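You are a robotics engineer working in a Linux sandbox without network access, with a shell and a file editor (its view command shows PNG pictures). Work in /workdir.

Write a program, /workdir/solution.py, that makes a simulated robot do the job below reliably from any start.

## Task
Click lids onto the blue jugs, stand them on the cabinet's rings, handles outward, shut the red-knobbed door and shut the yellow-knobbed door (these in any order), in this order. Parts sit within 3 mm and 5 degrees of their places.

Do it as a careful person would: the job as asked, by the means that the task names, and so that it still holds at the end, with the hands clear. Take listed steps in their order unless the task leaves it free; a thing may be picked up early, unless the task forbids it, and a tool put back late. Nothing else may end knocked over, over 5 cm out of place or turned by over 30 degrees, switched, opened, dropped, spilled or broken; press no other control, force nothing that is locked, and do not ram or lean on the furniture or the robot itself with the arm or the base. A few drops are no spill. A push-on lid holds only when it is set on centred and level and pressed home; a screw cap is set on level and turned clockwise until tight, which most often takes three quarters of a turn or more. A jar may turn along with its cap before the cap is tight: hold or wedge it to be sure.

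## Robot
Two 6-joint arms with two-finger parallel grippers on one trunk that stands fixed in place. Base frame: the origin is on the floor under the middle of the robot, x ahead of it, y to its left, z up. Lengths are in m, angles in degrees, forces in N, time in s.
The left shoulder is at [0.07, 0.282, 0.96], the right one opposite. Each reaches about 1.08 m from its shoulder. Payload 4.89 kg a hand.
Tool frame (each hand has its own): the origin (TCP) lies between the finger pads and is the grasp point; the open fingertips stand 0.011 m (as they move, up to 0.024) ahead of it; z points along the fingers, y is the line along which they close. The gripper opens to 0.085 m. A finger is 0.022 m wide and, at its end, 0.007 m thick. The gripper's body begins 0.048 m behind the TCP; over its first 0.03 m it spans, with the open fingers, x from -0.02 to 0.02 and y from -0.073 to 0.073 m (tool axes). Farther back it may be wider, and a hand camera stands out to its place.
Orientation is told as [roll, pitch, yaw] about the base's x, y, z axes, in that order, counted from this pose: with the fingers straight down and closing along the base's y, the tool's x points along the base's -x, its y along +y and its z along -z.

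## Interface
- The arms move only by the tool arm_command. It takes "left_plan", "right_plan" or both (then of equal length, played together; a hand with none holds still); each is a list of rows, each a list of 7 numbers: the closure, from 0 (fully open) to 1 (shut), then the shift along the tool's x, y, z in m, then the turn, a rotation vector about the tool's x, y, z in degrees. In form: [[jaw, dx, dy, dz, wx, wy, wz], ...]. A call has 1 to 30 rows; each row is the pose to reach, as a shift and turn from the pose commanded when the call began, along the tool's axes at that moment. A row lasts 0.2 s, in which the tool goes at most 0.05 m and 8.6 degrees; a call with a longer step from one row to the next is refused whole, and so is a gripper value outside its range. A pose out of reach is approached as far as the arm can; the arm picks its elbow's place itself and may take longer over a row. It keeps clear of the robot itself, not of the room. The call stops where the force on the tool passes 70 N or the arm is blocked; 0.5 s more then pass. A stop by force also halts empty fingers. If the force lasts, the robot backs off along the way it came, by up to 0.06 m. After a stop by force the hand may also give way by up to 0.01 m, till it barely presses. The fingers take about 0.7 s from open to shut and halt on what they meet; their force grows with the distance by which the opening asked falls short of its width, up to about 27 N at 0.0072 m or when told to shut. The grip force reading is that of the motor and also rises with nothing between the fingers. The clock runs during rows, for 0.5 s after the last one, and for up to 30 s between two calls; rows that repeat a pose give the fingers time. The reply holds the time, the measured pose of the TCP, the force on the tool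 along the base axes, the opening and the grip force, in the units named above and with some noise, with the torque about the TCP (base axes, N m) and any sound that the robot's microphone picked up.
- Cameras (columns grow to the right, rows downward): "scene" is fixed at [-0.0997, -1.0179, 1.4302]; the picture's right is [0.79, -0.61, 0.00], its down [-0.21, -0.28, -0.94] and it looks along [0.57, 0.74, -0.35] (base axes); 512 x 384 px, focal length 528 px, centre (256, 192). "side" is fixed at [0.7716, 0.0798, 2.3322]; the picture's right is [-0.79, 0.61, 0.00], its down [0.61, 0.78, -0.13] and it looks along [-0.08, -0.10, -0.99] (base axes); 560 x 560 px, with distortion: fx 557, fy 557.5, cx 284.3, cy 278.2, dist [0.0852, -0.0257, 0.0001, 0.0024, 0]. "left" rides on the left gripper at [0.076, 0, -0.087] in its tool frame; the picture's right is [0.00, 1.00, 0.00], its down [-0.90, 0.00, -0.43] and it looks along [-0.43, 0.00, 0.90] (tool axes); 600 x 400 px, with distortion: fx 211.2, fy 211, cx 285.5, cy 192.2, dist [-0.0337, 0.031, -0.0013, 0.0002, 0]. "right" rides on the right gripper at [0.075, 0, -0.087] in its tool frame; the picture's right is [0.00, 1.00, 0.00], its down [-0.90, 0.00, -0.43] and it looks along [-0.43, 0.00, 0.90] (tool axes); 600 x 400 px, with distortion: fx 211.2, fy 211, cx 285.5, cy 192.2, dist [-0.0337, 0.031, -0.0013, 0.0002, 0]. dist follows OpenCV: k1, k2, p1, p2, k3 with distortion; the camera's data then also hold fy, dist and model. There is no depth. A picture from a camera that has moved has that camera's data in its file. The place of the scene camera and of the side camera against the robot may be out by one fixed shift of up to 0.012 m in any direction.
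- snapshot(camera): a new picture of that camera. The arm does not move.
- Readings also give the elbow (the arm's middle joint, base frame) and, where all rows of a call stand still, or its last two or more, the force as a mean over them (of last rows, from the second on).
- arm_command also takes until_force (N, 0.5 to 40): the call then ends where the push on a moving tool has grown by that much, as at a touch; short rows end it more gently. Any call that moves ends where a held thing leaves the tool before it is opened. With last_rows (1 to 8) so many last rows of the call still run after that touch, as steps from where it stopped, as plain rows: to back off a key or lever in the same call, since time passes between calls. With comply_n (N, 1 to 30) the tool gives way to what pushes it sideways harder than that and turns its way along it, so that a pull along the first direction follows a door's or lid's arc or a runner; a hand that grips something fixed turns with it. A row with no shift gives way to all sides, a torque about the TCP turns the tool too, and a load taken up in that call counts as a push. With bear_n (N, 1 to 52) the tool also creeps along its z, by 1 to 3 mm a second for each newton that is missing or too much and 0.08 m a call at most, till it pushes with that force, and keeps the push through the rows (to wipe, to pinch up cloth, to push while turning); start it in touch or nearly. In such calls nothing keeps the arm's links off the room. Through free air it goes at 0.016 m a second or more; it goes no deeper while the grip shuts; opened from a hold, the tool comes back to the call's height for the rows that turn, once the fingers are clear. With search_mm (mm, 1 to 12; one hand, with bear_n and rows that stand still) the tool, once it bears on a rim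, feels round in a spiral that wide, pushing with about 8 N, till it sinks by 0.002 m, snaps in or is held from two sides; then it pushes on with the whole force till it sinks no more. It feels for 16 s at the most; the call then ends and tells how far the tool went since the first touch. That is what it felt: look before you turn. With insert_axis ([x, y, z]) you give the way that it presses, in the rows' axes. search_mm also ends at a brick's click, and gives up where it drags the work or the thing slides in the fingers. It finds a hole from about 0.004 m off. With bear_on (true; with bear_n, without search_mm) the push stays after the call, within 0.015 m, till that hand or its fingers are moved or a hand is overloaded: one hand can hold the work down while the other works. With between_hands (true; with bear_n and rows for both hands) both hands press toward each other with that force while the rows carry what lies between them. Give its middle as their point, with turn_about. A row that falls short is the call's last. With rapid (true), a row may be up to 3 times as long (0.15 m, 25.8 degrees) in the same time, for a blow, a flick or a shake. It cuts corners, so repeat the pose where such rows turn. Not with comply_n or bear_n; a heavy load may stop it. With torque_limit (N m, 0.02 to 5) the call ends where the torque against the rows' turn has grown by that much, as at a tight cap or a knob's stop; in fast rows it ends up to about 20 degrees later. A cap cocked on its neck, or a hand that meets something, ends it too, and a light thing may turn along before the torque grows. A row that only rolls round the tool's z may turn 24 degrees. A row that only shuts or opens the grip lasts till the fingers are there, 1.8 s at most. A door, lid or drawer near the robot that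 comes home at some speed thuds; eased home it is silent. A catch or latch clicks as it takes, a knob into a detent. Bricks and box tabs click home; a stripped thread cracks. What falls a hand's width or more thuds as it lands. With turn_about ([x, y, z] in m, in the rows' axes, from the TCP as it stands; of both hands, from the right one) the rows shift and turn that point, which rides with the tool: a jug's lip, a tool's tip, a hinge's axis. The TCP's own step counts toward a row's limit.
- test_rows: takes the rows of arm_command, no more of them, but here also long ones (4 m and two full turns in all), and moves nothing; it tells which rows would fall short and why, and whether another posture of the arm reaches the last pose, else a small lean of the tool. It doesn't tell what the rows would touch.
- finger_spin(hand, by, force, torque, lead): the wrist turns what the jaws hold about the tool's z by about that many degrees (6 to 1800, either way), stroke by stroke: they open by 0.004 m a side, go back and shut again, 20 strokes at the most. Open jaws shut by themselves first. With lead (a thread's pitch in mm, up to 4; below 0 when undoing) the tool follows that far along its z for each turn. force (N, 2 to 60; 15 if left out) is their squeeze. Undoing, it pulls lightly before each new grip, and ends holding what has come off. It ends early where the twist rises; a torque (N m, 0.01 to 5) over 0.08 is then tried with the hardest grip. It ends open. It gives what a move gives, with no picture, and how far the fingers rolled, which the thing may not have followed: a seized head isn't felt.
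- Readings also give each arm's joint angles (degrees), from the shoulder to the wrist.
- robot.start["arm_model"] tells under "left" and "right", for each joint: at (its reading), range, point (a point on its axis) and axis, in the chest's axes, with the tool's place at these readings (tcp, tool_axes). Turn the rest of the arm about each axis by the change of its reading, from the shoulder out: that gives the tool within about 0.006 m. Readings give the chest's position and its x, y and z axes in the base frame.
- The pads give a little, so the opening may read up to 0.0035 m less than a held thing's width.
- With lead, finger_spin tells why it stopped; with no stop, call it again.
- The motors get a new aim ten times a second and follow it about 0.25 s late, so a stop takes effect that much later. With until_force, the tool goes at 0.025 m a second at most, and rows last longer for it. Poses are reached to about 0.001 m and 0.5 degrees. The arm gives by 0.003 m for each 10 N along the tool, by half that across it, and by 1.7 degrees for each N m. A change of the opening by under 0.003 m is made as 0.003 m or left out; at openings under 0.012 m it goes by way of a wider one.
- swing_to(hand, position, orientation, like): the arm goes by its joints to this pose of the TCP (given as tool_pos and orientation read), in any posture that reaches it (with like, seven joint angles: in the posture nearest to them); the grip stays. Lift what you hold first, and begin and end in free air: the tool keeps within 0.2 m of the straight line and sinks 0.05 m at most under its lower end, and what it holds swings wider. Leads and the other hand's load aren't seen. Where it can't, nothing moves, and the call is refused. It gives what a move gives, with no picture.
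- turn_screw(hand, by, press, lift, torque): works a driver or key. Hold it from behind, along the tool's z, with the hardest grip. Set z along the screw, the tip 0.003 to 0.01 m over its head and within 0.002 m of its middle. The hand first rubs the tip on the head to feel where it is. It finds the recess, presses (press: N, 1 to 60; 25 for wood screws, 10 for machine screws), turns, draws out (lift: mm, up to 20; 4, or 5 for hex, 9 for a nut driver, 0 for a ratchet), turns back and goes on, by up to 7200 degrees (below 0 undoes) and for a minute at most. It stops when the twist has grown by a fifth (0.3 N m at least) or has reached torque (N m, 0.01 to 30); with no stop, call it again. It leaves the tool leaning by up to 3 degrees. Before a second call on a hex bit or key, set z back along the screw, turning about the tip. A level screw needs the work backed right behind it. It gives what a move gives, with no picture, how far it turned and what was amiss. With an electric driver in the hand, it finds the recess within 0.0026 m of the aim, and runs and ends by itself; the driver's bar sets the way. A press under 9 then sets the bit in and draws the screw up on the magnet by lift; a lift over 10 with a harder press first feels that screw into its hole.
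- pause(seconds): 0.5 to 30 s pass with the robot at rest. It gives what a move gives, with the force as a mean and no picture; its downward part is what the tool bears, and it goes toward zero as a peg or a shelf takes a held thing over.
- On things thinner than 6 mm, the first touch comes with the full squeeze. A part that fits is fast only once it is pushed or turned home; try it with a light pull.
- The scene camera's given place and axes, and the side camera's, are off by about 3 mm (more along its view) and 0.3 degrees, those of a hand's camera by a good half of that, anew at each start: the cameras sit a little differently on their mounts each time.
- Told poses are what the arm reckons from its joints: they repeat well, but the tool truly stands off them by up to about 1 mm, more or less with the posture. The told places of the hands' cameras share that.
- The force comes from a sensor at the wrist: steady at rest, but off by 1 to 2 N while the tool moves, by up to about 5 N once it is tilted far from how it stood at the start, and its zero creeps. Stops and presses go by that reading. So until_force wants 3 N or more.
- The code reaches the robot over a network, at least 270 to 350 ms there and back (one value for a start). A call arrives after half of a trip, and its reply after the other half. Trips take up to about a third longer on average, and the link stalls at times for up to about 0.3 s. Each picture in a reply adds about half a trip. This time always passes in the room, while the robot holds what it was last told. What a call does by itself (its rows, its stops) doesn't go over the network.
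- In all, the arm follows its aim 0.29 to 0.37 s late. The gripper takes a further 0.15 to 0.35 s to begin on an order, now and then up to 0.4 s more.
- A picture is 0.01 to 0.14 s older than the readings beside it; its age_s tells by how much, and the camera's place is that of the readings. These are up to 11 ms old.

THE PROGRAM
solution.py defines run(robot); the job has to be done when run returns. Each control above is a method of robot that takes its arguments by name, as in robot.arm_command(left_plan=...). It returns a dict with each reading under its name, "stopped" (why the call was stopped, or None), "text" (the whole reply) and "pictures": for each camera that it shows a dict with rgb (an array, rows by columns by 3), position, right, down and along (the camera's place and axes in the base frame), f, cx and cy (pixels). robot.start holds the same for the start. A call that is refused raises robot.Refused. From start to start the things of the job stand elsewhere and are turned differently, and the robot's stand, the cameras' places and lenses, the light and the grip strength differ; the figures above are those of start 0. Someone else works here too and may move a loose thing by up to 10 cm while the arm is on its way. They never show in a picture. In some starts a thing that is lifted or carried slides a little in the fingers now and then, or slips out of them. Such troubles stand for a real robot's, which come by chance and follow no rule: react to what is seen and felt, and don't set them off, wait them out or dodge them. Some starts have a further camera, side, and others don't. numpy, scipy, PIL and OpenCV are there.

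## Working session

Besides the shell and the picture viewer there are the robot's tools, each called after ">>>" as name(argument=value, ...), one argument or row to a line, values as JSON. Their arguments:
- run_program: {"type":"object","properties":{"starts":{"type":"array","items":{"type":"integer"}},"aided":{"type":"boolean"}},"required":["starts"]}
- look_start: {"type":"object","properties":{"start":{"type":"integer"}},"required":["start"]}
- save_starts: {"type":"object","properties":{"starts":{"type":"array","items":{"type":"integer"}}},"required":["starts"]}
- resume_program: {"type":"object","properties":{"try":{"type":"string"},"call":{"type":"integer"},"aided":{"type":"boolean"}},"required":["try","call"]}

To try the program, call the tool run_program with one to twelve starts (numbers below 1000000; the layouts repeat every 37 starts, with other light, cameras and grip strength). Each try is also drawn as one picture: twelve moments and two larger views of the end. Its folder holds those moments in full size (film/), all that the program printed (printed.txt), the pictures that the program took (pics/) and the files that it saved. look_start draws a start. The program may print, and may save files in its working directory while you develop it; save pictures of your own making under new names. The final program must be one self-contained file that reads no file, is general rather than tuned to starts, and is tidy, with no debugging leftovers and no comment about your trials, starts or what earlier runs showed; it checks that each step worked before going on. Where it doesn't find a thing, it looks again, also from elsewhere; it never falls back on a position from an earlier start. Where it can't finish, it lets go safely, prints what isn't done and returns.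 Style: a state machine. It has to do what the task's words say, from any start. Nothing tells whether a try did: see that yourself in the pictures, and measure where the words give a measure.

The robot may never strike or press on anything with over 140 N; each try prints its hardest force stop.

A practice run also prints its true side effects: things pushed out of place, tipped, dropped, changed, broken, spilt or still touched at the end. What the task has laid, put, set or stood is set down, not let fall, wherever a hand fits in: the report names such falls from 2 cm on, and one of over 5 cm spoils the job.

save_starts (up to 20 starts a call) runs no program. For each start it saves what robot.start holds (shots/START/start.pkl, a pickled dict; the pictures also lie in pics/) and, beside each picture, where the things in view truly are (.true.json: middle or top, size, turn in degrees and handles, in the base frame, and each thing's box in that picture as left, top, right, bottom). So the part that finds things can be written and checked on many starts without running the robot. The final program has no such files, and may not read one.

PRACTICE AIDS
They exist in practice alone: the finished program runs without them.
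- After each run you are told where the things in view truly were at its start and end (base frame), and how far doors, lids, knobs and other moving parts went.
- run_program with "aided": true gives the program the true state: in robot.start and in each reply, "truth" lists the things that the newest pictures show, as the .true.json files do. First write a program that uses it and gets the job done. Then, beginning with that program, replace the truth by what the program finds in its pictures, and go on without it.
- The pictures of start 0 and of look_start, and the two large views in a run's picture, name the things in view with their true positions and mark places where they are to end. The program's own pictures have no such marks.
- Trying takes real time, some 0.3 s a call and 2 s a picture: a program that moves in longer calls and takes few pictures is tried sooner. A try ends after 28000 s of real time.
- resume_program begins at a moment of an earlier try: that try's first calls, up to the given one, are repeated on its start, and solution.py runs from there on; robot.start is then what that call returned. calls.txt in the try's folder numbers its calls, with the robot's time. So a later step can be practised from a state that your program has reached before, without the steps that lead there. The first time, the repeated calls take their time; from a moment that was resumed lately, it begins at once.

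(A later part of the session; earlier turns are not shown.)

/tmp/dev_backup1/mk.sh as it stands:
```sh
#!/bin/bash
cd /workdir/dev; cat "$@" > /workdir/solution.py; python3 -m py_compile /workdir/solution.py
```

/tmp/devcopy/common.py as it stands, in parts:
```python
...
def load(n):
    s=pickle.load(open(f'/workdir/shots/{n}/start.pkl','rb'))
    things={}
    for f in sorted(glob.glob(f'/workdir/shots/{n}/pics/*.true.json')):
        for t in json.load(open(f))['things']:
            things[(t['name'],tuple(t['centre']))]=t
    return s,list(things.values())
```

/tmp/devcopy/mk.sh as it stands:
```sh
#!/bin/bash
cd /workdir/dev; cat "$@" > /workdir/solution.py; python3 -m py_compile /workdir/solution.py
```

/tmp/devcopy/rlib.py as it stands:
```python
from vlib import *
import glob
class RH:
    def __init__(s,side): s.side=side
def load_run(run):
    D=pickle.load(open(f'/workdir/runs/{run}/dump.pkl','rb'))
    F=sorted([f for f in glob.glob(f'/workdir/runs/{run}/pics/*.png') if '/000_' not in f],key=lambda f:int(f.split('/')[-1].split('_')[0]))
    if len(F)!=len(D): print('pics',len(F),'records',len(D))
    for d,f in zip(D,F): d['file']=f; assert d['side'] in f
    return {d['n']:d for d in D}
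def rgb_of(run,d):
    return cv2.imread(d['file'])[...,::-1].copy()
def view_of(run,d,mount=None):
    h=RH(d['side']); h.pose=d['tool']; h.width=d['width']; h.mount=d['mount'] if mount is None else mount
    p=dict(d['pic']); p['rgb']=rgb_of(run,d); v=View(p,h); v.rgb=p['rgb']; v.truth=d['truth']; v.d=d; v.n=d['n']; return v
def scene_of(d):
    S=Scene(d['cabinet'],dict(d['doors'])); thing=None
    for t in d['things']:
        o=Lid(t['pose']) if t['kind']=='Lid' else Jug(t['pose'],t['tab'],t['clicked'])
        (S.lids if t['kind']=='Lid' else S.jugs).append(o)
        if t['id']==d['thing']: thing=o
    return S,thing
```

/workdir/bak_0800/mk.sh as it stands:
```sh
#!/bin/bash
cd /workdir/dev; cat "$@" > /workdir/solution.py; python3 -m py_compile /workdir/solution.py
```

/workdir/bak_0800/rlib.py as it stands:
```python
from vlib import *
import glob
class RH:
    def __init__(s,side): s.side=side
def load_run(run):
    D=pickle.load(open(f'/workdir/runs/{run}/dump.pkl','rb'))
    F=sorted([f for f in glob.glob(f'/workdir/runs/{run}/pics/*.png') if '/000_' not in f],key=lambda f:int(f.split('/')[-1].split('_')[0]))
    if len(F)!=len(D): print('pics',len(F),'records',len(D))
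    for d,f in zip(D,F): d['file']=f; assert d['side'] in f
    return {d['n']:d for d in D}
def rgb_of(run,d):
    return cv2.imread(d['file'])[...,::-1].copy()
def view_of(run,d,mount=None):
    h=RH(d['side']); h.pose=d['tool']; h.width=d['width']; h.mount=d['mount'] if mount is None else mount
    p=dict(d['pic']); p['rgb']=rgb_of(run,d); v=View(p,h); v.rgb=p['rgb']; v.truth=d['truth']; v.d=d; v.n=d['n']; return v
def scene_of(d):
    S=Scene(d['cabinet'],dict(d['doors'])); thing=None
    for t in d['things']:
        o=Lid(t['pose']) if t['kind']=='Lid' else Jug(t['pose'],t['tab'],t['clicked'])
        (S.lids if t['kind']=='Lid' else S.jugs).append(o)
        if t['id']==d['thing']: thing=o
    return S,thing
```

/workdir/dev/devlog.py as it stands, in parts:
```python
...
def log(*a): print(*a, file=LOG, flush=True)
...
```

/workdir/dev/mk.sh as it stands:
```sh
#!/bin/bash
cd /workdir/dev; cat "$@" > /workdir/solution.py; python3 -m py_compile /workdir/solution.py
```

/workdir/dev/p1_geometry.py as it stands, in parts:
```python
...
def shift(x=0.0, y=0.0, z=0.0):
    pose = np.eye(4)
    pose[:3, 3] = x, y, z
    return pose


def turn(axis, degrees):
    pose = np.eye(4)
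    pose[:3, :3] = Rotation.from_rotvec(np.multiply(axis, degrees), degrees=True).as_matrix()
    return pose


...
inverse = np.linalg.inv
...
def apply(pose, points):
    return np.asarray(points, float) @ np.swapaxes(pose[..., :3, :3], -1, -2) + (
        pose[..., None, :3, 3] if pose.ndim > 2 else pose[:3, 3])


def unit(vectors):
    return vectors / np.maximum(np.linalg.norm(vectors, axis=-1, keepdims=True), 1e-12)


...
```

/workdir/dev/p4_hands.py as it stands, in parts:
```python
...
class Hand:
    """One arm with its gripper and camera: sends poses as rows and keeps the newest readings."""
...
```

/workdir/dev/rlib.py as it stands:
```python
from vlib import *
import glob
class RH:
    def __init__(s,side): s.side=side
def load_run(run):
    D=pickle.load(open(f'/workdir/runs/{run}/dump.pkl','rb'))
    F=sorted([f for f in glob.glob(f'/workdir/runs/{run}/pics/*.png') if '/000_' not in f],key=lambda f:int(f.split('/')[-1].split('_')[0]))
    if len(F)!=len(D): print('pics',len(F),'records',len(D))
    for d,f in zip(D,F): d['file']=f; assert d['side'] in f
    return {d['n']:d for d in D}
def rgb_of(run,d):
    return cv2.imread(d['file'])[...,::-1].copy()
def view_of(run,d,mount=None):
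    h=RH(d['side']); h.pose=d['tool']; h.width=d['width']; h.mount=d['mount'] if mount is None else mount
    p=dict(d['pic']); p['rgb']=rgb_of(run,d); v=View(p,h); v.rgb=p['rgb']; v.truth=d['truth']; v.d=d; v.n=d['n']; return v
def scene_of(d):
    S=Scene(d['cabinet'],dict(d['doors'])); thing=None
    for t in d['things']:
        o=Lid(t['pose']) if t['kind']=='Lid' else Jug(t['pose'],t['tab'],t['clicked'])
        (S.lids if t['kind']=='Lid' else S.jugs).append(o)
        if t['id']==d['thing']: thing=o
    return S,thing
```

```bash
cd /workdir/dev; cat > q18.py <<'EOF'
from rlib import *
import re
np.set_printoptions(precision=0, suppress=True, linewidth=200)
for run in sorted(glob.glob('/workdir/runs/01[0-9]_*')):
    if not os.path.exists(run+'/log.txt'): continue
    L=open(run+'/log.txt').read().splitlines()
    for k,l in enumerate(L):
        if 'left the tool' in l and 'stop=' in l:
            m=re.search(r'\] \[([^\]]*)\]\s*$',l)
            if not m: print(run,l); continue
            D=pickle.load(open(run+'/dump.pkl','rb')); C=D[-1]['cabinet']; p=np.fromstring(m.group(1),sep=' ')/1000
            a=[x for x in L[:k] if x.startswith('APPROACH')]
            print(run[-14:],l.split()[0],apply(inverse(C),p)*1000,len(a),a[-1].split('real=')[1][4:])
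            for x in L[k:]:
                if re.match(r'\s+(Jug|Lid) \[',x) and 'kept' not in x: print('      ',x.strip()[:130])
                if x.startswith('APPROACH'): break
EOF
python3 q18.py; cd ../runs; for s in 124 130 135 137; do echo "=== $s"; grep -A32 "FORCED DROP" 019_start$s/log.txt | grep -v "^    door\|survey\|recover" | cut -c1-170 | head -22; done
```

```text
/workdir/runs/013_start3       #86 l stop='stopped in row 14 (left hand): the held thing left the tool; the commanded pose is now the measured one' F=[ 0.4 -0.1 -0.8] w=0.0000 ['heard: thud']
/workdir/runs/013_start3       #260 r stop='stopped in row 9 (right hand): the held thing left the tool; the commanded pose is now the measured one' F=[-0.1  0.7  0.1] w=0.0000 ['heard: thud']
ns/018_start75 #52 [-125. -117.  267.] 1 right Lid tab 0>0 (-0.13,-0.12)>(-0.40,-0.02)  c6.7
       Lid [-124.7 -114.9    0. ]    err [-0.8  0.7  0.1]  dyaw 0 tilt 0/0
ns/018_start75 #288 [ 294. -199.  323.] 8  right Jug rim 45>45 (0.36,0.03)>(0.00,-0.08)  c7.1
       Jug [ 465.3 -160.2   23.9]  None False err [ 0.4  1.8 -1.6] [-0.   2.8 -1.6] dyaw -3 tilt 86/87
ns/018_start82 #285 [-370. -134.  165.] 9 right Jug shelve 65>65 (-0.37,-0.06)>(-0.11,0.09)  c2.6
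       Jug [-298.8 -254.1   36.7]  -118.42351617812736 True err [-15.5  26.6  -2.9] [-79.5 117.2 -12.4] dyaw 16 tilt 85/87
ns/018_start85 #53 [ 125. -115.  350.] 1 right Lid tab 0>0 (0.13,-0.12)>(0.36,-0.08)  c6.4
       Lid [ 122.4 -116.4    0. ]    err [-0.6 -0.1 -0.3]  dyaw 1 tilt 0/0
s/019_start129 #53 [-126.  -82.  292.] 1 right Lid tab 0>0 (-0.13,-0.12)>(-0.35,-0.14)  c2.1
       Lid [-126.8  -91.4    0. ]    err [-0.6  0.9  0.1]  dyaw 0 tilt 0/0
s/019_start132 #128 [ 62. -75. 298.] 3 right Lid tab 15>15 (0.13,-0.12)>(0.36,-0.08)  c1.3
       Lid [ 80.3 -86.9   0. ]    err [-0.6 -0.6 -0.2]  dyaw 2 tilt 0/0
=== 124
FORCED DROP at [272.8 -99.5 281. ] tab
TROUBLE carry forced drop
  stock from 8 views; doors {'red': 110.55160795698615, 'yellow': 103.90274777743637} cabinet [815.4  16.2 721.1] -45.0 [([0.685, 0.145, 0.722], 112.0), ([0.944, -0.114, 
     Jug [-561.5 -124.8  -12. ] kept 86.14071820876262 True err [ 0.7 -0.  -1.4] [-0.5  1.  -0.9] dyaw -1 tilt 0/0
     Jug [ 292.  -107.9    0. ]  -87.0 True err [-1.4 -1.  -1.4] [-0.  -0.2 -0.9] dyaw -1 tilt 0/0
     Jug [ 0.4 94.1 10.2] kept 13.306233969124008 True err [-0.8  0.3 -1.3] [-0.6 -0.5 -0.8] dyaw 0 tilt 0/0
 choose #269 t=628 real=832 
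APPROACH #269 t=628 real=841 left Jug tab 0>0 (-0.56,-0.12)>(-0.37,0.01)  c4.3
    locate #273 Jug n1 sup 0.73/0.73 cnt 178 moved [ 0.1 -0.2  0. ] 1.1deg err [ 0.8 -0.6 -1.4] [-0.  -0.7 -0.9] dyaw -0 tilt 0/0
    locate #275 Jug n2 sup 0.68/0.62 cnt 171 moved [-0.  0.  0.] 0.1deg err [ 0.8 -0.6 -1.4] [-0.  -0.7 -0.9] dyaw -0 tilt 0/0
 take #276 t=676 real=867 
    locate #278 Jug n1 sup 0.65/0.65 cnt 206 moved [0.  1.3 0. ] 0.1deg err [ 0.9  0.7 -1.4] [ 0.1  0.4 -0.9] dyaw 0 tilt 0/0
    held #281 Jug sup 0.66 cnt 202 w 0.0119 Fz -1.2 moved [ 0.4  0.1 -0.8] 0.1deg err [ 0.9 -0.7 -2.3] [ 0.  -0.8 -1.8] dyaw -0 tilt 0/0
 carry #281 t=684 real=876 
    held #283 Jug sup 0.81 cnt 203 w 0.0119 Fz -0.8 moved [-0.8  1.3  0. ] 0.8deg err [ 1.5  1.  -2. ] [ 1.4  0.2 -1.7] dyaw 1 tilt 0/1
 set_down #283 t=689 real=883 
      #286 l stop='touch' F=[ 0.1 -0.2  0.4] w=0.0119 [] 
    feel left 6.1
    lowered to -0.9
    locate #289 Jug n1 sup 0.78/0.78 cnt 173 moved [-0.3 -0.3  0. ] 0.1deg err [ 1.2 -0.  -1.4] [ 0.7 -0.2 -0.9] dyaw -0 tilt 0/0
 choose #289 t=701 real=895 
APPROACH #289 t=701 real=904 right Jug shelve 65>65 (-0.37,0.01)>(-0.11,0.09)  c2.6
=== 130
FORCED DROP at [-188.9   23.7  299.9] tab
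TROUBLE carry forced drop
  stock from 8 views; doors {'red': 110.3273211439926, 'yellow': 110.26289272887124} cabinet [779.2  51.4 720.3] -44.9 [([0.649, 0.181, 0.722], 112.0), ([0.909, -0.079, 0
     Jug [-395.3 -137.5    0. ] kept 25.69114550490616 True err [-2.1 -1.4 -2.2] [-0.6 -1.1 -1.7] dyaw 1 tilt 0/0
     Jug [ 385.2 -105.6    0. ] kept 131.32050025188602 True err [-1.2 -0.6 -2.2] [-0.5  0.  -1.7] dyaw -1 tilt 0/0
     Jug [-241.9  213.1   27.4]  113.18873116242992 True err [-31.9 -11.4   1.7] [-141.7  -52.7   14.8] dyaw 11 tilt 86/89
 choose #210 t=509 real=765 
APPROACH #210 t=509 real=768 right Jug tab 15>15 (0.39,-0.11)>(0.11,-0.09)  c4.3
    locate #213 Jug n1 sup 0.95/0.95 cnt 194 moved [2.5 1.  0. ] 0.7deg err [ 1.1  0.4 -2.2] [ 1.   1.1 -1.7] dyaw 0 tilt 0/0
    locate #215 Jug n2 sup 0.93/0.96 cnt 210 moved [0.1 0.2 0. ] 0.2deg err [ 1.1  0.6 -2.2] [ 0.9  1.3 -1.7] dyaw 0 tilt 0/0
 take #216 t=553 real=794 
    locate #218 Jug n1 sup 0.91/0.91 cnt 160 moved [ 0.1 -0.1  0. ] 0.3deg err [ 1.1  0.5 -2.2] [ 0.6  1.2 -1.7] dyaw 1 tilt 0/0
    held #221 Jug sup 0.91 cnt 173 w 0.0121 Fz -0.1 moved [-2.9  3.6  0.2] 1.6deg err [ 0.5  1.1 -1.4] [-0.3  1.4 -1.7] dyaw 0 tilt 1/1
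 carry #221 t=562 real=803 
    held #225 Jug sup 0.90 cnt 175 w 0.0121 Fz 1.0 moved [-0.1  0.5  0.4] 0.1deg err [-1.   1.3 -0.8] [-1.5  0.4 -1.1] dyaw 0 tilt 1/0
 set_down #225 t=576 real=824 
      #229 r stop='touch' F=[-1.9 -0.5  1.8] w=0.0121 [] 
    feel left 7.4
    lowered to 0.4
    locate #232 Jug n1 sup 0.90/0.90 cnt 208 moved [ 1.2 -0.2  0. ] 0.4deg err [-1.2  1.  -2.2] [-1.9  0.8 -1.7] dyaw 0 tilt 0/0
 choose #232 t=589 real=837 
APPROACH #232 t=589 real=837 right Jug shelve 65>65 (0.11,-0.08)>(0.00,0.09)  c2.0
=== 135
FORCED DROP at [-162.7  -21.6  360.1] tab
TROUBLE carry forced drop
 finish #149 t=351 real=480 
END {'move': 1, 'trouble': 10} real=483
=== 137
FORCED DROP at [-423.4  -51.1  137.6] handle
TROUBLE carry forced drop
  stock from 8 views; doors {'red': 108.58731820281102, 'yellow': 110.2732743636243} cabinet [787.2 -65.2 721.9] -89.9 [([0.787, 0.118, 0.722], 109.5), ([0.787, -0.249, 0
     Jug [-384.3  100.7    0. ] kept 154.12469143397573 True err [-2.3  0.5 -0.6] [-2.7  0.4 -0.1] dyaw -0 tilt 0/0
     Jug [328.3 -14.    0. ] kept 36.109439874847936 True err [-1.8  1.  -0.6] [-1.2  1.3 -0.1] dyaw -0 tilt 0/0
     Jug [-402.2  -71.2   39.8]  None False err [-0.8  1.9 -1.1] [-24.6  47.   76.8] dyaw 21 tilt 45/84
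     Lid [ 124.9 -117.1    0. ] kept   err [-1.7 -0.3 -0.1]  dyaw 1 tilt 0/0
 choose #152 t=362 real=549 
APPROACH #152 t=362 real=553 left Jug flat 47>75 (-0.40,-0.07)>(-0.11,-0.09)  c4.0
    locate #158 Jug n1 sup 0.27/0.27 cnt 252 moved [ 6.  -4.3 -1.3] 14.5deg err [-3.8  1.3 -0.7] [-20.3  52.3  83.7] dyaw 10 tilt 45/84
TROUBLE approach a jug is not where it was
  stock from 8 views; doors {'red': 109.11738589554676, 'yellow': 110.35242154052204} cabinet [787.2 -65.2 721.9] -89.9 [([0.787, 0.118, 0.722], 109.5), ([0.787, -0.249, 
     Jug [-384.4  100.6    0. ] kept 154.12469143397573 True err [-2.4  0.5 -0.6] [-2.8  0.5 -0.1] dyaw -1 tilt 0/0
     Jug [328.4 -13.9   0. ] kept 36.109439874847936 True err [-1.7  0.9 -0.6] [-1.2  1.1 -0.1] dyaw -0 tilt 0/0
     Jug [-402.5  -70.9   39.7]  None False err [13.   1.4  3.8] [38.6 43.7 98. ] dyaw 14 tilt 45/83
     Lid [ 124.9 -117.1    0. ] kept   err [-1.7 -0.3 -0.1]  dyaw 1 tilt 0/0
 choose #179 t=456 real=706 
APPROACH #179 t=456 real=726 left Jug body 66>52 (-0.40,-0.07)>(-0.48,-0.08) lie c6.1
    locate #184 Jug n1 sup 0.36/0.37 cnt 231 moved [6.5 2.7 0.6] 15.0deg err [10.1  5.3  4. ] [43.6 43.7 96. ] dyaw 3 tilt 45/83
    locate #187 Jug n2 sup 0.25/0.12 cnt 174 moved [-0.1 -0.4 -0.4] 0.2deg err [10.1  5.   3.8] [43.7 43.6 96. ] dyaw 3 tilt 45/83
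TROUBLE approach a jug is not where it was
```

```bash
cd /workdir/runs; tail -32 019_start135/log.txt | cut -c1-200 | head -14; sed -n '42,64p' 019_start135/calls.txt | cut -c1-260; for s in 129 132 133 136; do grep -A200 "FORCED DROP" 019_start$s/log.txt | grep -E "^\s+Jug \[" | grep -v kept | cut -c1-110| head -3; done
```

```text
 carry #51 t=146 real=276 
FORCED DROP at [-162.7  -21.6  360.1] tab
TROUBLE carry forced drop
 recover #54 t=158 real=292 
 survey #57 t=167 real=297 
TROUBLE survey the left arm fell short of a pose
 recover #67 t=187 real=318 
 survey #68 t=189 real=320 
TROUBLE survey the left arm fell short of a pose
 recover #77 t=207 real=339 
 survey #78 t=209 real=341 
TROUBLE survey the left arm fell short of a pose
 recover #87 t=227 real=360 
 survey #88 t=229 real=363 
42 133.2 s arm_command
43 133.6 s snapshot
44 136.0 s arm_command
45 136.3 s snapshot
46 138.3 s arm_command
47 141.7 s arm_command
48 142.1 s snapshot
49 144.1 s arm_command
50 146.1 s arm_command
51 146.5 s snapshot
52 154.6 s arm_command
53 156.7 s arm_command
54 158.5 s arm_command
55 160.2 s arm_command
56 163.5 s arm_command
57 167.3 s arm_command
58 169.1 s arm_command
59 174.3 s arm_command
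60 174.7 s snapshot
61 178.2 s arm_command
62 178.6 s snapshot
63 181.5 s arm_command
64 181.8 s snapshot
     Jug [-530.8  297.8   26.7]  39.38852464816122 True err [-32.2 328.6 -41.8] [ 50.  415.5 -67. ] dyaw 75 ti
     Jug [-228.6  197.    35. ]  39.38852464816122 True err [-59.2 211.7 -35.6] [-66.9 231.4 -22.2] dyaw 82 ti
     Jug [-331.4  197.3   35.8]  39.38852464816122 True err [-28.7 180.3 -34.9] [ -9.5 172.8 -21.6] dyaw -83 t
     Jug [-361.5  206.6   25.8]  174.42219064369033 True err [-121.6  285.8  -44.8] [-102.3  277.9  -32.7] dya
     Jug [-327.   204.2   25.6]  174.42219064369033 True err [-99.  259.7 -44.6] [-79.3 252.8 -30.7] dyaw -81 
     Jug [-544.   283.4   23.8]  174.42219064369033 True err [-267.7  600.2  -56.4] [-184.6  697.5  -79.3] dya
     Jug [-535.3  279.8   24.6]  -85.1188847734744 True err [181.  433.7 -44.8] [261.3 442.4 -70. ] dyaw -39 t
     Jug [-174.6  198.4   34.8]  -85.1188847734744 True err [-18.4 172.1 -34.3] [-24.6 190.4 -20.5] dyaw 82 ti
     Jug [-535.4  299.6   24.2]  -85.1188847734744 True err [-181.3  520.4  -55. ] [-107.4  622.1  -79.1] dyaw
     Jug [-539.2  280.3   24.5]  -104.73226909998598 True err [166.3 433.4 -47.3] [263.8 468.4 -71.4] dyaw -68
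     Jug [-542.4  280.9   23.8]  -104.73226909998598 True err [-189.9  518.9  -57. ] [-106.8  615.1  -81.2] dy
     Jug [-546.4  282.2   23.1]  -104.73226909998598 True err [-190.   523.5  -58.9] [-105.4  618.6  -82.4] dy
```

View /workdir/runs/019_start137/film.png

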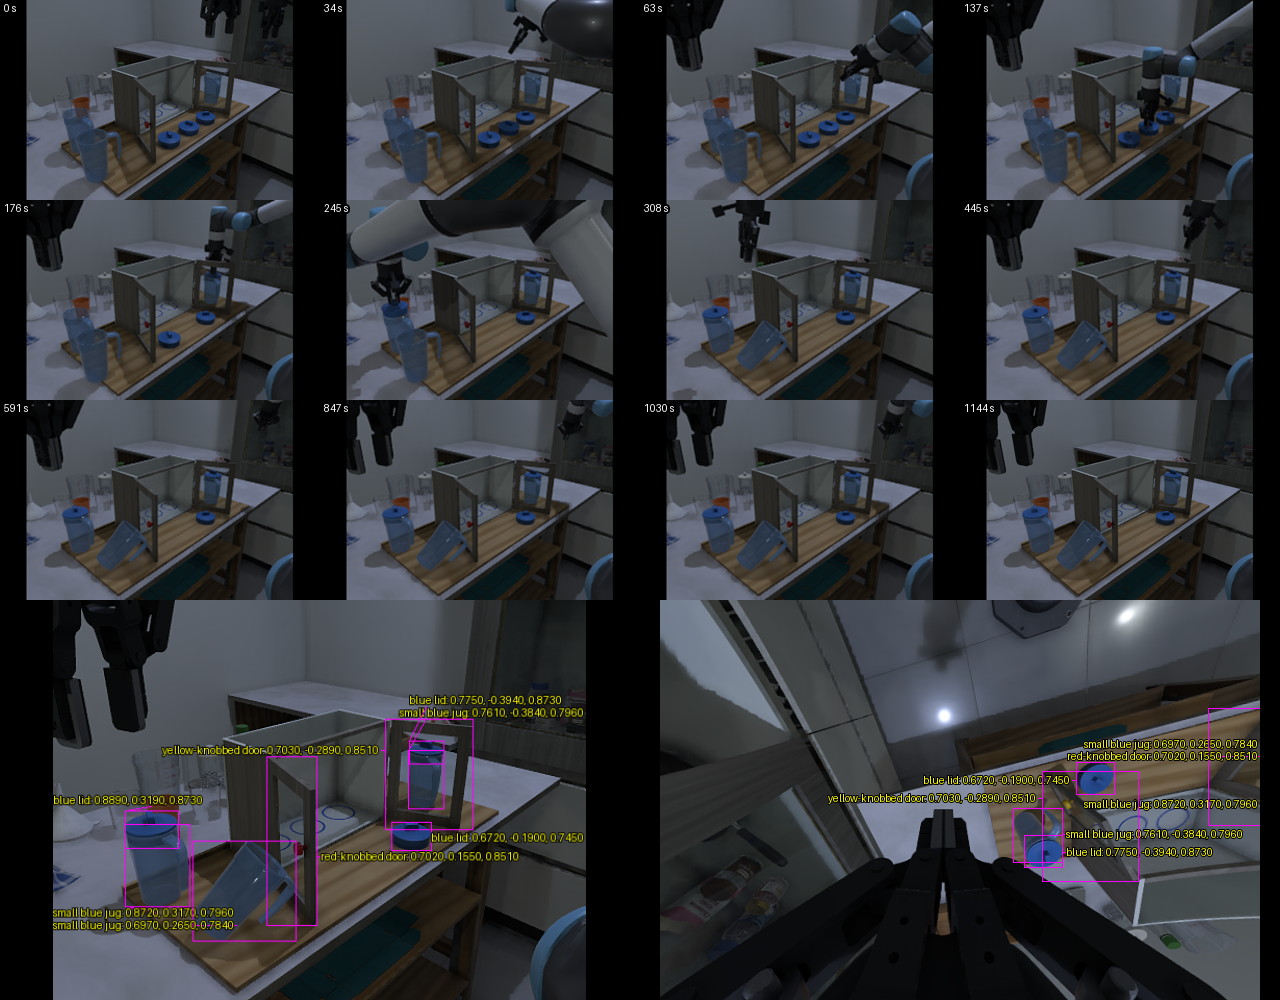

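```bash
cd /workdir; sed -n '65,80p' runs/019_start135/calls.txt; cat > solution.py <<'EOF'
def run(robot):
    print(robot.start['text'])
EOF
```

```text
65 184.2 s arm_command
66 185.3 s arm_command
67 186.6 s arm_command
68 189.2 s arm_command
69 194.7 s arm_command
70 195.0 s snapshot
71 198.5 s arm_command
72 198.8 s snapshot
73 201.7 s arm_command
74 202.1 s snapshot
75 204.4 s arm_command
76 205.6 s arm_command
77 206.8 s arm_command
78 209.4 s arm_command
79 214.6 s arm_command
80 215.0 s snapshot
```

>>> resume_program(
  try="019_start135",
  call=65,
)

```text
start 135: the program ran to its end; ended at 184 s after 0 calls; force stops 0; side effects: none; picture: runs/020_start135/film.png
truly, at the start (base frame, m): small blue jug middle [0.564, 0.461, 0.796], turned 49.0 degrees; small blue jug middle [0.436, 0.3, 0.796], turned 70.0 degrees; small blue jug middle [1.02, -0.185, 0.796], turned -15.0 degrees; blue lid middle [0.643, 0.167, 0.745], turned -128.0 degrees; blue lid middle [0.698, 0.04, 0.745], turned -35.0 degrees; blue lid middle [0.769, -0.059, 0.745], turned 122.0 degrees; red-knobbed door middle [0.562, 0.221, 0.851], turned to 112.0 degrees (shut 0.0, open 120.0); yellow-knobbed door middle [0.879, -0.096, 0.851], turned to 112.0 degrees (shut 0.0, open 120.0); jug cabinet middle [0.835, 0.178, 0.849], turned -45.0 degrees
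truly, at the end (base frame, m): small blue jug middle [0.564, 0.461, 0.796], turned 49.0 degrees; small blue jug middle [0.436, 0.3, 0.796], turned 70.0 degrees; small blue jug middle [1.02, -0.185, 0.796], turned -15.0 degrees; blue lid middle [0.645, 0.168, 0.745], turned -129.0 degrees; blue lid middle [0.546, 0.106, 0.745], turned -5.0 degrees; blue lid middle [0.769, -0.059, 0.745], turned 122.0 degrees; red-knobbed door middle [0.562, 0.221, 0.851], turned to 112.0 degrees (shut 0.0, open 120.0); yellow-knobbed door middle [0.879, -0.096, 0.851], turned to 112.0 degrees (shut 0.0, open 120.0)
truly, parts that move: red-knobbed door turns from 0 (shut) to 120 (open) degrees: 112 at the start, 112 to 112 on the way, 112 at the end; yellow-knobbed door turns from 0 (shut) to 120 (open) degrees: 112 at the start, 112 to 112 on the way, 112 at the end; left glass door turns from 0 (shut) to 95 (open) degrees: 0 at the start, 0 to 0 on the way, 0 at the end; teal gift box front wall turns from 90 (shut) to 0 (open) degrees: 0 at the start, 0 to 0 on the way, 0 at the end; teal gift box right front ear turns from 90 (shut) to 0 (open) degrees: 0 at the start, 0 to 0 on the way, 0 at the end; teal gift box left front ear turns from 90 (shut) to 0 (open) degrees: 0 at the start, 0 to 0 on the way, 0 at the end; teal gift box right outer wall turns from 90 (shut) to 0 (open) degrees: 0 at the start, 0 to 0 on the way, 0 at the end
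time: 184.2
left_tool_pos: [0.3121, 0.4673, 1.0991]
left_orientation: [0.0, -16.1, 45.0]
left_ft_force: [-0.1, -0.2, 0.3]
left_ft_torque: [0.0, 0.02, 0.0]
left_gripper_width: 0.0
left_grip_force: 26.8
left_joint angles: [-40.9, -50.3, 0.0, 129.6, 95.4, 91.1, 3.9]
left_elbow: [-0.1818, 0.201, 1.232]
left hand out of reach, approached as far as the arm can: row 5 (row 5: the arm would meet the robot's body; short by 0.016 m and 0.0 degrees)
right_tool_pos: [0.4203, -0.5602, 1.2002]
right_orientation: [-0.1, -0.1, -15.1]
right_ft_force: [-0.1, -0.3, 0.0]
right_ft_torque: [0.03, -0.03, -0.01]
right_gripper_width: 0.0
right_grip_force: 26.8
right_joint angles: [-41.5, -16.8, 0.0, 95.8, 79.1, 90.1, -26.4]
right_elbow: [-0.0271, -0.333, 1.3671]
left joints allow a turn about the tool's z of: [180.0, -170.0]
chest position: [0.0001, -0.0, 0.9599]
chest axes: [[1.0, 0.0, -0.0001], [0.0, 1.0, 0.0], [0.0001, 0.0, 1.0]]
```

```bash
cd /workdir/dev; cat exp7.py; python3 - <<'EOF'
import pickle,numpy as np
np.set_printoptions(precision=3,suppress=True)
s=pickle.load(open('/workdir/shots/0/start.pkl','rb'))
for k in ('left','right'):
    m=s['arm_model'][k]; print(k,np.array(m['range']).tolist(),np.array(m['point']),sep='\n')
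EOF
```

```text
import pickle
def fk(model, chest, q):
    T = np.eye(4)
    for at, p, a, v in zip(model['at'], model['point'], model['axis'], q):
        T = T @ shift(*p) @ turn(unit(np.array(a)), v - at) @ shift(*-np.array(p))
    P = shift(*model['tcp']); P[:3, :3] = np.transpose(model['tool_axes'])
    return chest @ T @ P
def run(robot):
    readings = dict(robot.start)
    chest = shift(*readings['chest position']); chest[:3, :3] = np.transpose(readings['chest axes'])
    H = [Hand(robot, s, readings, chest) for s in ('left', 'right')]
    out = []
    for h in H:
        model = robot.start['arm_model'][h.side]; q0 = np.array(model['at'], float)
        print(h.side, model['at'], model['range'])
        for top in (165, 15):
          for w1 in (30, 60, 90, 120, 144, 170, 200):
            for roll in (-150, -90, -30, 30, 63, 90, 150):
                if h.side == 'right' and roll not in (-90, 63): continue
                if top == 15 and roll not in (-90, 63): continue
                qa = np.array([-10, 30, 0, 75, w1, 90, roll], float)
                qs = [q0 + (qa - q0) * t for t in np.linspace(0, 1, 9)[1:]]
                w2s = np.r_[np.linspace(90, 130 if top > 90 else 50, 4)[1:], np.linspace(132 if top > 90 else 48, top, 12)]
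                qs += [np.r_[qa[:5], w, roll] for w in w2s]
                poses = np.array([fk(model, chest, q) for q in qs])
                steps = inverse(h.pose) @ poses
                turns = Rotation.from_matrix(steps[:, :3, :3]).as_rotvec(degrees=True)
                try:
                    t = robot.test_rows(**{h.side + '_plan': np.c_[np.ones(len(steps)), steps[:, :3, 3], turns].tolist()})['text']
                except robot.Refused as e: t = 'REF ' + str(e)
                out.append((h.side, top, w1, roll, w2s, t))
    pickle.dump(out, open('out.pkl', 'wb'))
left
[[-170.0, 170.0], [-95.0, 112.0], [0.0, 0.0], [2.0, 164.0], [-66.0, 273.0], [-170.0, 170.0], [-175.0, 175.0]]
[[0.06  0.42  0.   ]
 [0.07  0.282 0.   ]
 [0.07  0.282 0.   ]
 [0.044 0.412 0.425]
 [0.435 0.441 0.425]
 [0.445 0.315 0.425]
 [0.544 0.322 0.325]]
right
[[-170.0, 170.0], [-95.0, 112.0], [0.0, 0.0], [2.0, 164.0], [-66.0, 273.0], [-170.0, 170.0], [-175.0, 175.0]]
[[ 0.06  -0.42   0.   ]
 [ 0.023 -0.287  0.   ]
 [ 0.023 -0.287  0.   ]
 [ 0.102 -0.401  0.423]
 [ 0.479 -0.296  0.406]
 [ 0.445 -0.174  0.406]
 [ 0.541 -0.147  0.306]]
```

View /workdir/runs/020_start135/film.png

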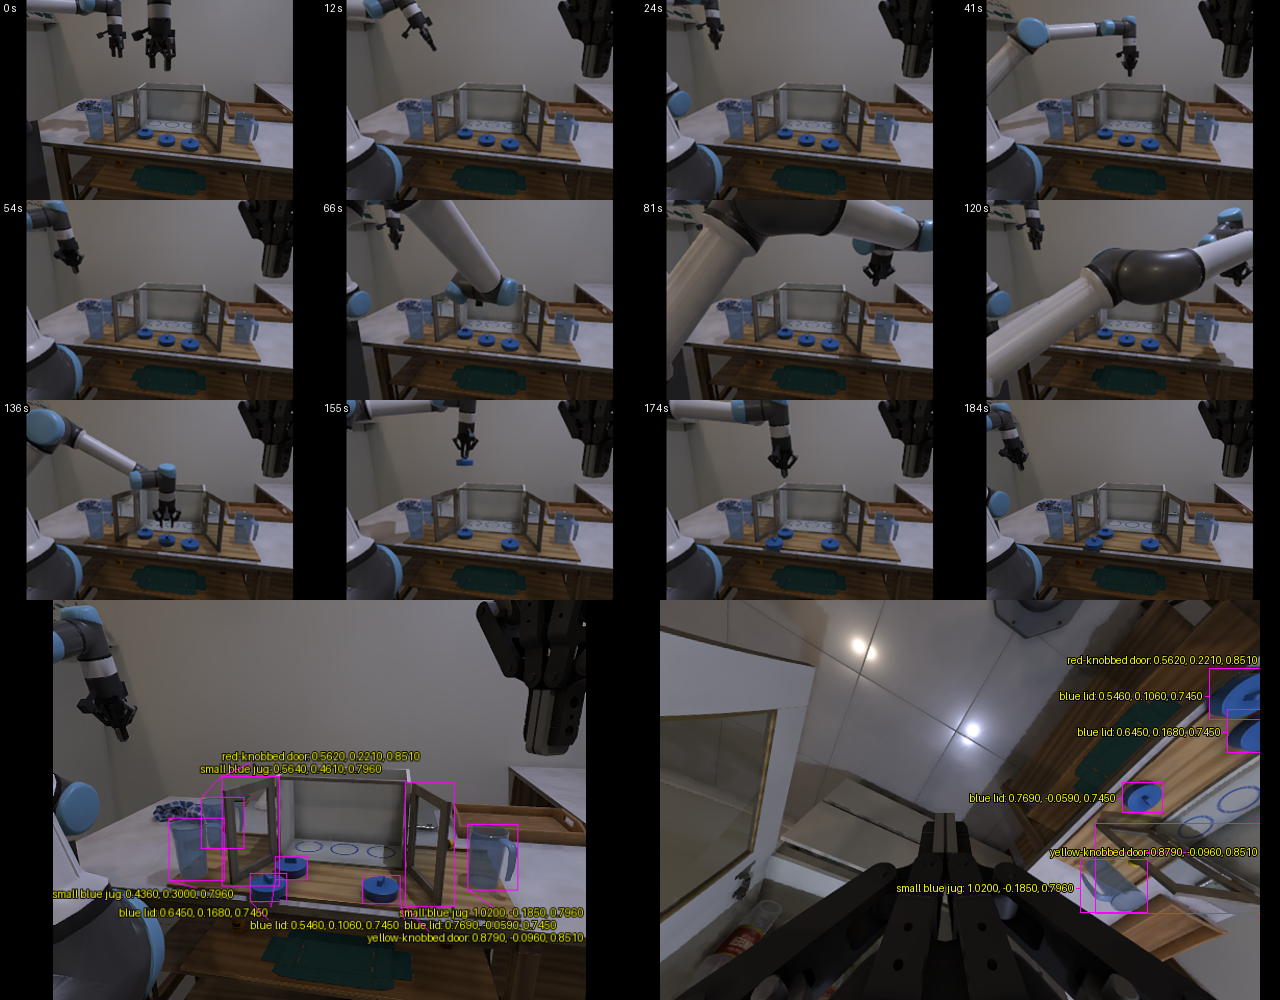

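```bash
cd /workdir/dev; cat > exp8.py <<'EOF'


import pickle
def fk(model, chest, q):
    T = np.eye(4)
    for at, p, a, v in zip(model['at'], model['point'], model['axis'], q):
        T = T @ shift(*p) @ turn(unit(np.array(a)), v - at) @ shift(*-np.array(p))
    P = shift(*model['tcp']); P[:3, :3] = np.transpose(model['tool_axes'])
    return chest @ T @ P
def run(robot):
    readings = dict(robot.start)
    chest = shift(*readings['chest position']); chest[:3, :3] = np.transpose(readings['chest axes'])
    H = [Hand(robot, s, readings, chest) for s in ('left', 'right')]
    out = []
    for h in H:
        model = robot.start['arm_model'][h.side]; q0 = np.array(model['at'], float)
        for swing in range(-110, 1, 10):
          for extra in (0, 25):
            qa = np.array([swing, -10, 0, 100 + extra, 90 + extra, 90, 0], float)
            qs = [q0 + (qa - q0) * t for t in np.linspace(0, 1, 11)[1:]]
            qs += [np.array([swing, l, 0, min(90 - l + extra, 160), 90 + min(extra, 70 + l), 90, 0], float) for l in np.linspace(-13, -58, 19)]
            poses = np.array([fk(model, chest, q) for q in qs])
            steps = inverse(h.pose) @ poses
            turns = Rotation.from_matrix(steps[:, :3, :3]).as_rotvec(degrees=True)
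            try:
                t = robot.test_rows(**{h.side + '_plan': np.c_[np.ones(len(steps)), steps[:, :3, 3], turns].tolist()})['text']
            except robot.Refused as e: t = 'REF ' + str(e)
            out.append((h.side, swing, extra, np.array(qs), poses, t))
    pickle.dump(out, open('out.pkl', 'wb'))
EOF
./mk.sh p[1-6]_*.py exp8.py
```

```text
(no output)
```

>>> run_program(
  starts=[0,135],
  aided=true,
)

```text
start 0: the program ran to its end; ended at 19 s after 48 calls; force stops 0; side effects: none; picture: runs/021_start0/film.png
truly, at the start (base frame, m): small blue jug middle [0.615, 0.367, 0.796], turned -101.0 degrees; small blue jug middle [0.433, 0.279, 0.796], turned -65.0 degrees; small blue jug middle [1.103, -0.334, 0.744], turned 49.0 degrees; blue lid middle [0.574, 0.093, 0.745], turned -75.0 degrees; blue lid middle [0.663, 0.005, 0.745], turned -35.0 degrees; blue lid middle [0.751, -0.083, 0.745], turned 5.0 degrees; red-knobbed door middle [0.526, 0.186, 0.851], turned to 112.0 degrees (shut 0.0, open 120.0); yellow-knobbed door middle [0.843, -0.131, 0.851], turned to 112.0 degrees (shut 0.0, open 120.0); jug cabinet middle [0.8, 0.143, 0.849], turned -45.0 degrees
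truly, at the end (base frame, m): small blue jug middle [0.615, 0.367, 0.796], turned -101.0 degrees; small blue jug middle [0.433, 0.279, 0.796], turned -65.0 degrees; small blue jug middle [1.103, -0.334, 0.744], turned 49.0 degrees; blue lid middle [0.574, 0.093, 0.745], turned -75.0 degrees; blue lid middle [0.663, 0.005, 0.745], turned -35.0 degrees; blue lid middle [0.751, -0.083, 0.745], turned 5.0 degrees; red-knobbed door middle [0.526, 0.186, 0.851], turned to 112.0 degrees (shut 0.0, open 120.0); yellow-knobbed door middle [0.843, -0.131, 0.851], turned to 112.0 degrees (shut 0.0, open 120.0); jug cabinet middle [0.8, 0.143, 0.849], turned -45.0 degrees
truly, parts that move: red-knobbed door turns from 0 (shut) to 120 (open) degrees: 112 at the start, 112 to 112 on the way, 112 at the end; yellow-knobbed door turns from 0 (shut) to 120 (open) degrees: 112 at the start, 112 to 112 on the way, 112 at the end

start 135: the program ran to its end; ended at 18 s after 48 calls; force stops 0; side effects: none; picture: runs/021_start135/film.png
truly, at the start (base frame, m): small blue jug middle [0.564, 0.461, 0.796], turned 49.0 degrees; small blue jug middle [0.436, 0.3, 0.796], turned 70.0 degrees; small blue jug middle [1.02, -0.185, 0.796], turned -15.0 degrees; blue lid middle [0.643, 0.167, 0.745], turned -128.0 degrees; blue lid middle [0.698, 0.04, 0.745], turned -35.0 degrees; blue lid middle [0.769, -0.059, 0.745], turned 122.0 degrees; red-knobbed door middle [0.562, 0.221, 0.851], turned to 112.0 degrees (shut 0.0, open 120.0); yellow-knobbed door middle [0.879, -0.096, 0.851], turned to 112.0 degrees (shut 0.0, open 120.0); jug cabinet middle [0.835, 0.178, 0.849], turned -45.0 degrees
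truly, at the end (base frame, m): small blue jug middle [0.564, 0.461, 0.796], turned 49.0 degrees; small blue jug middle [0.436, 0.3, 0.796], turned 70.0 degrees; small blue jug middle [1.02, -0.185, 0.796], turned -15.0 degrees; blue lid middle [0.643, 0.167, 0.745], turned -128.0 degrees; blue lid middle [0.698, 0.04, 0.745], turned -35.0 degrees; blue lid middle [0.769, -0.059, 0.745], turned 122.0 degrees; red-knobbed door middle [0.562, 0.221, 0.851], turned to 112.0 degrees (shut 0.0, open 120.0); yellow-knobbed door middle [0.879, -0.096, 0.851], turned to 112.0 degrees (shut 0.0, open 120.0); jug cabinet middle [0.835, 0.178, 0.849], turned -45.0 degrees
truly, parts that move: red-knobbed door turns from 0 (shut) to 120 (open) degrees: 112 at the start, 112 to 112 on the way, 112 at the end; yellow-knobbed door turns from 0 (shut) to 120 (open) degrees: 112 at the start, 112 to 112 on the way, 112 at the end
```

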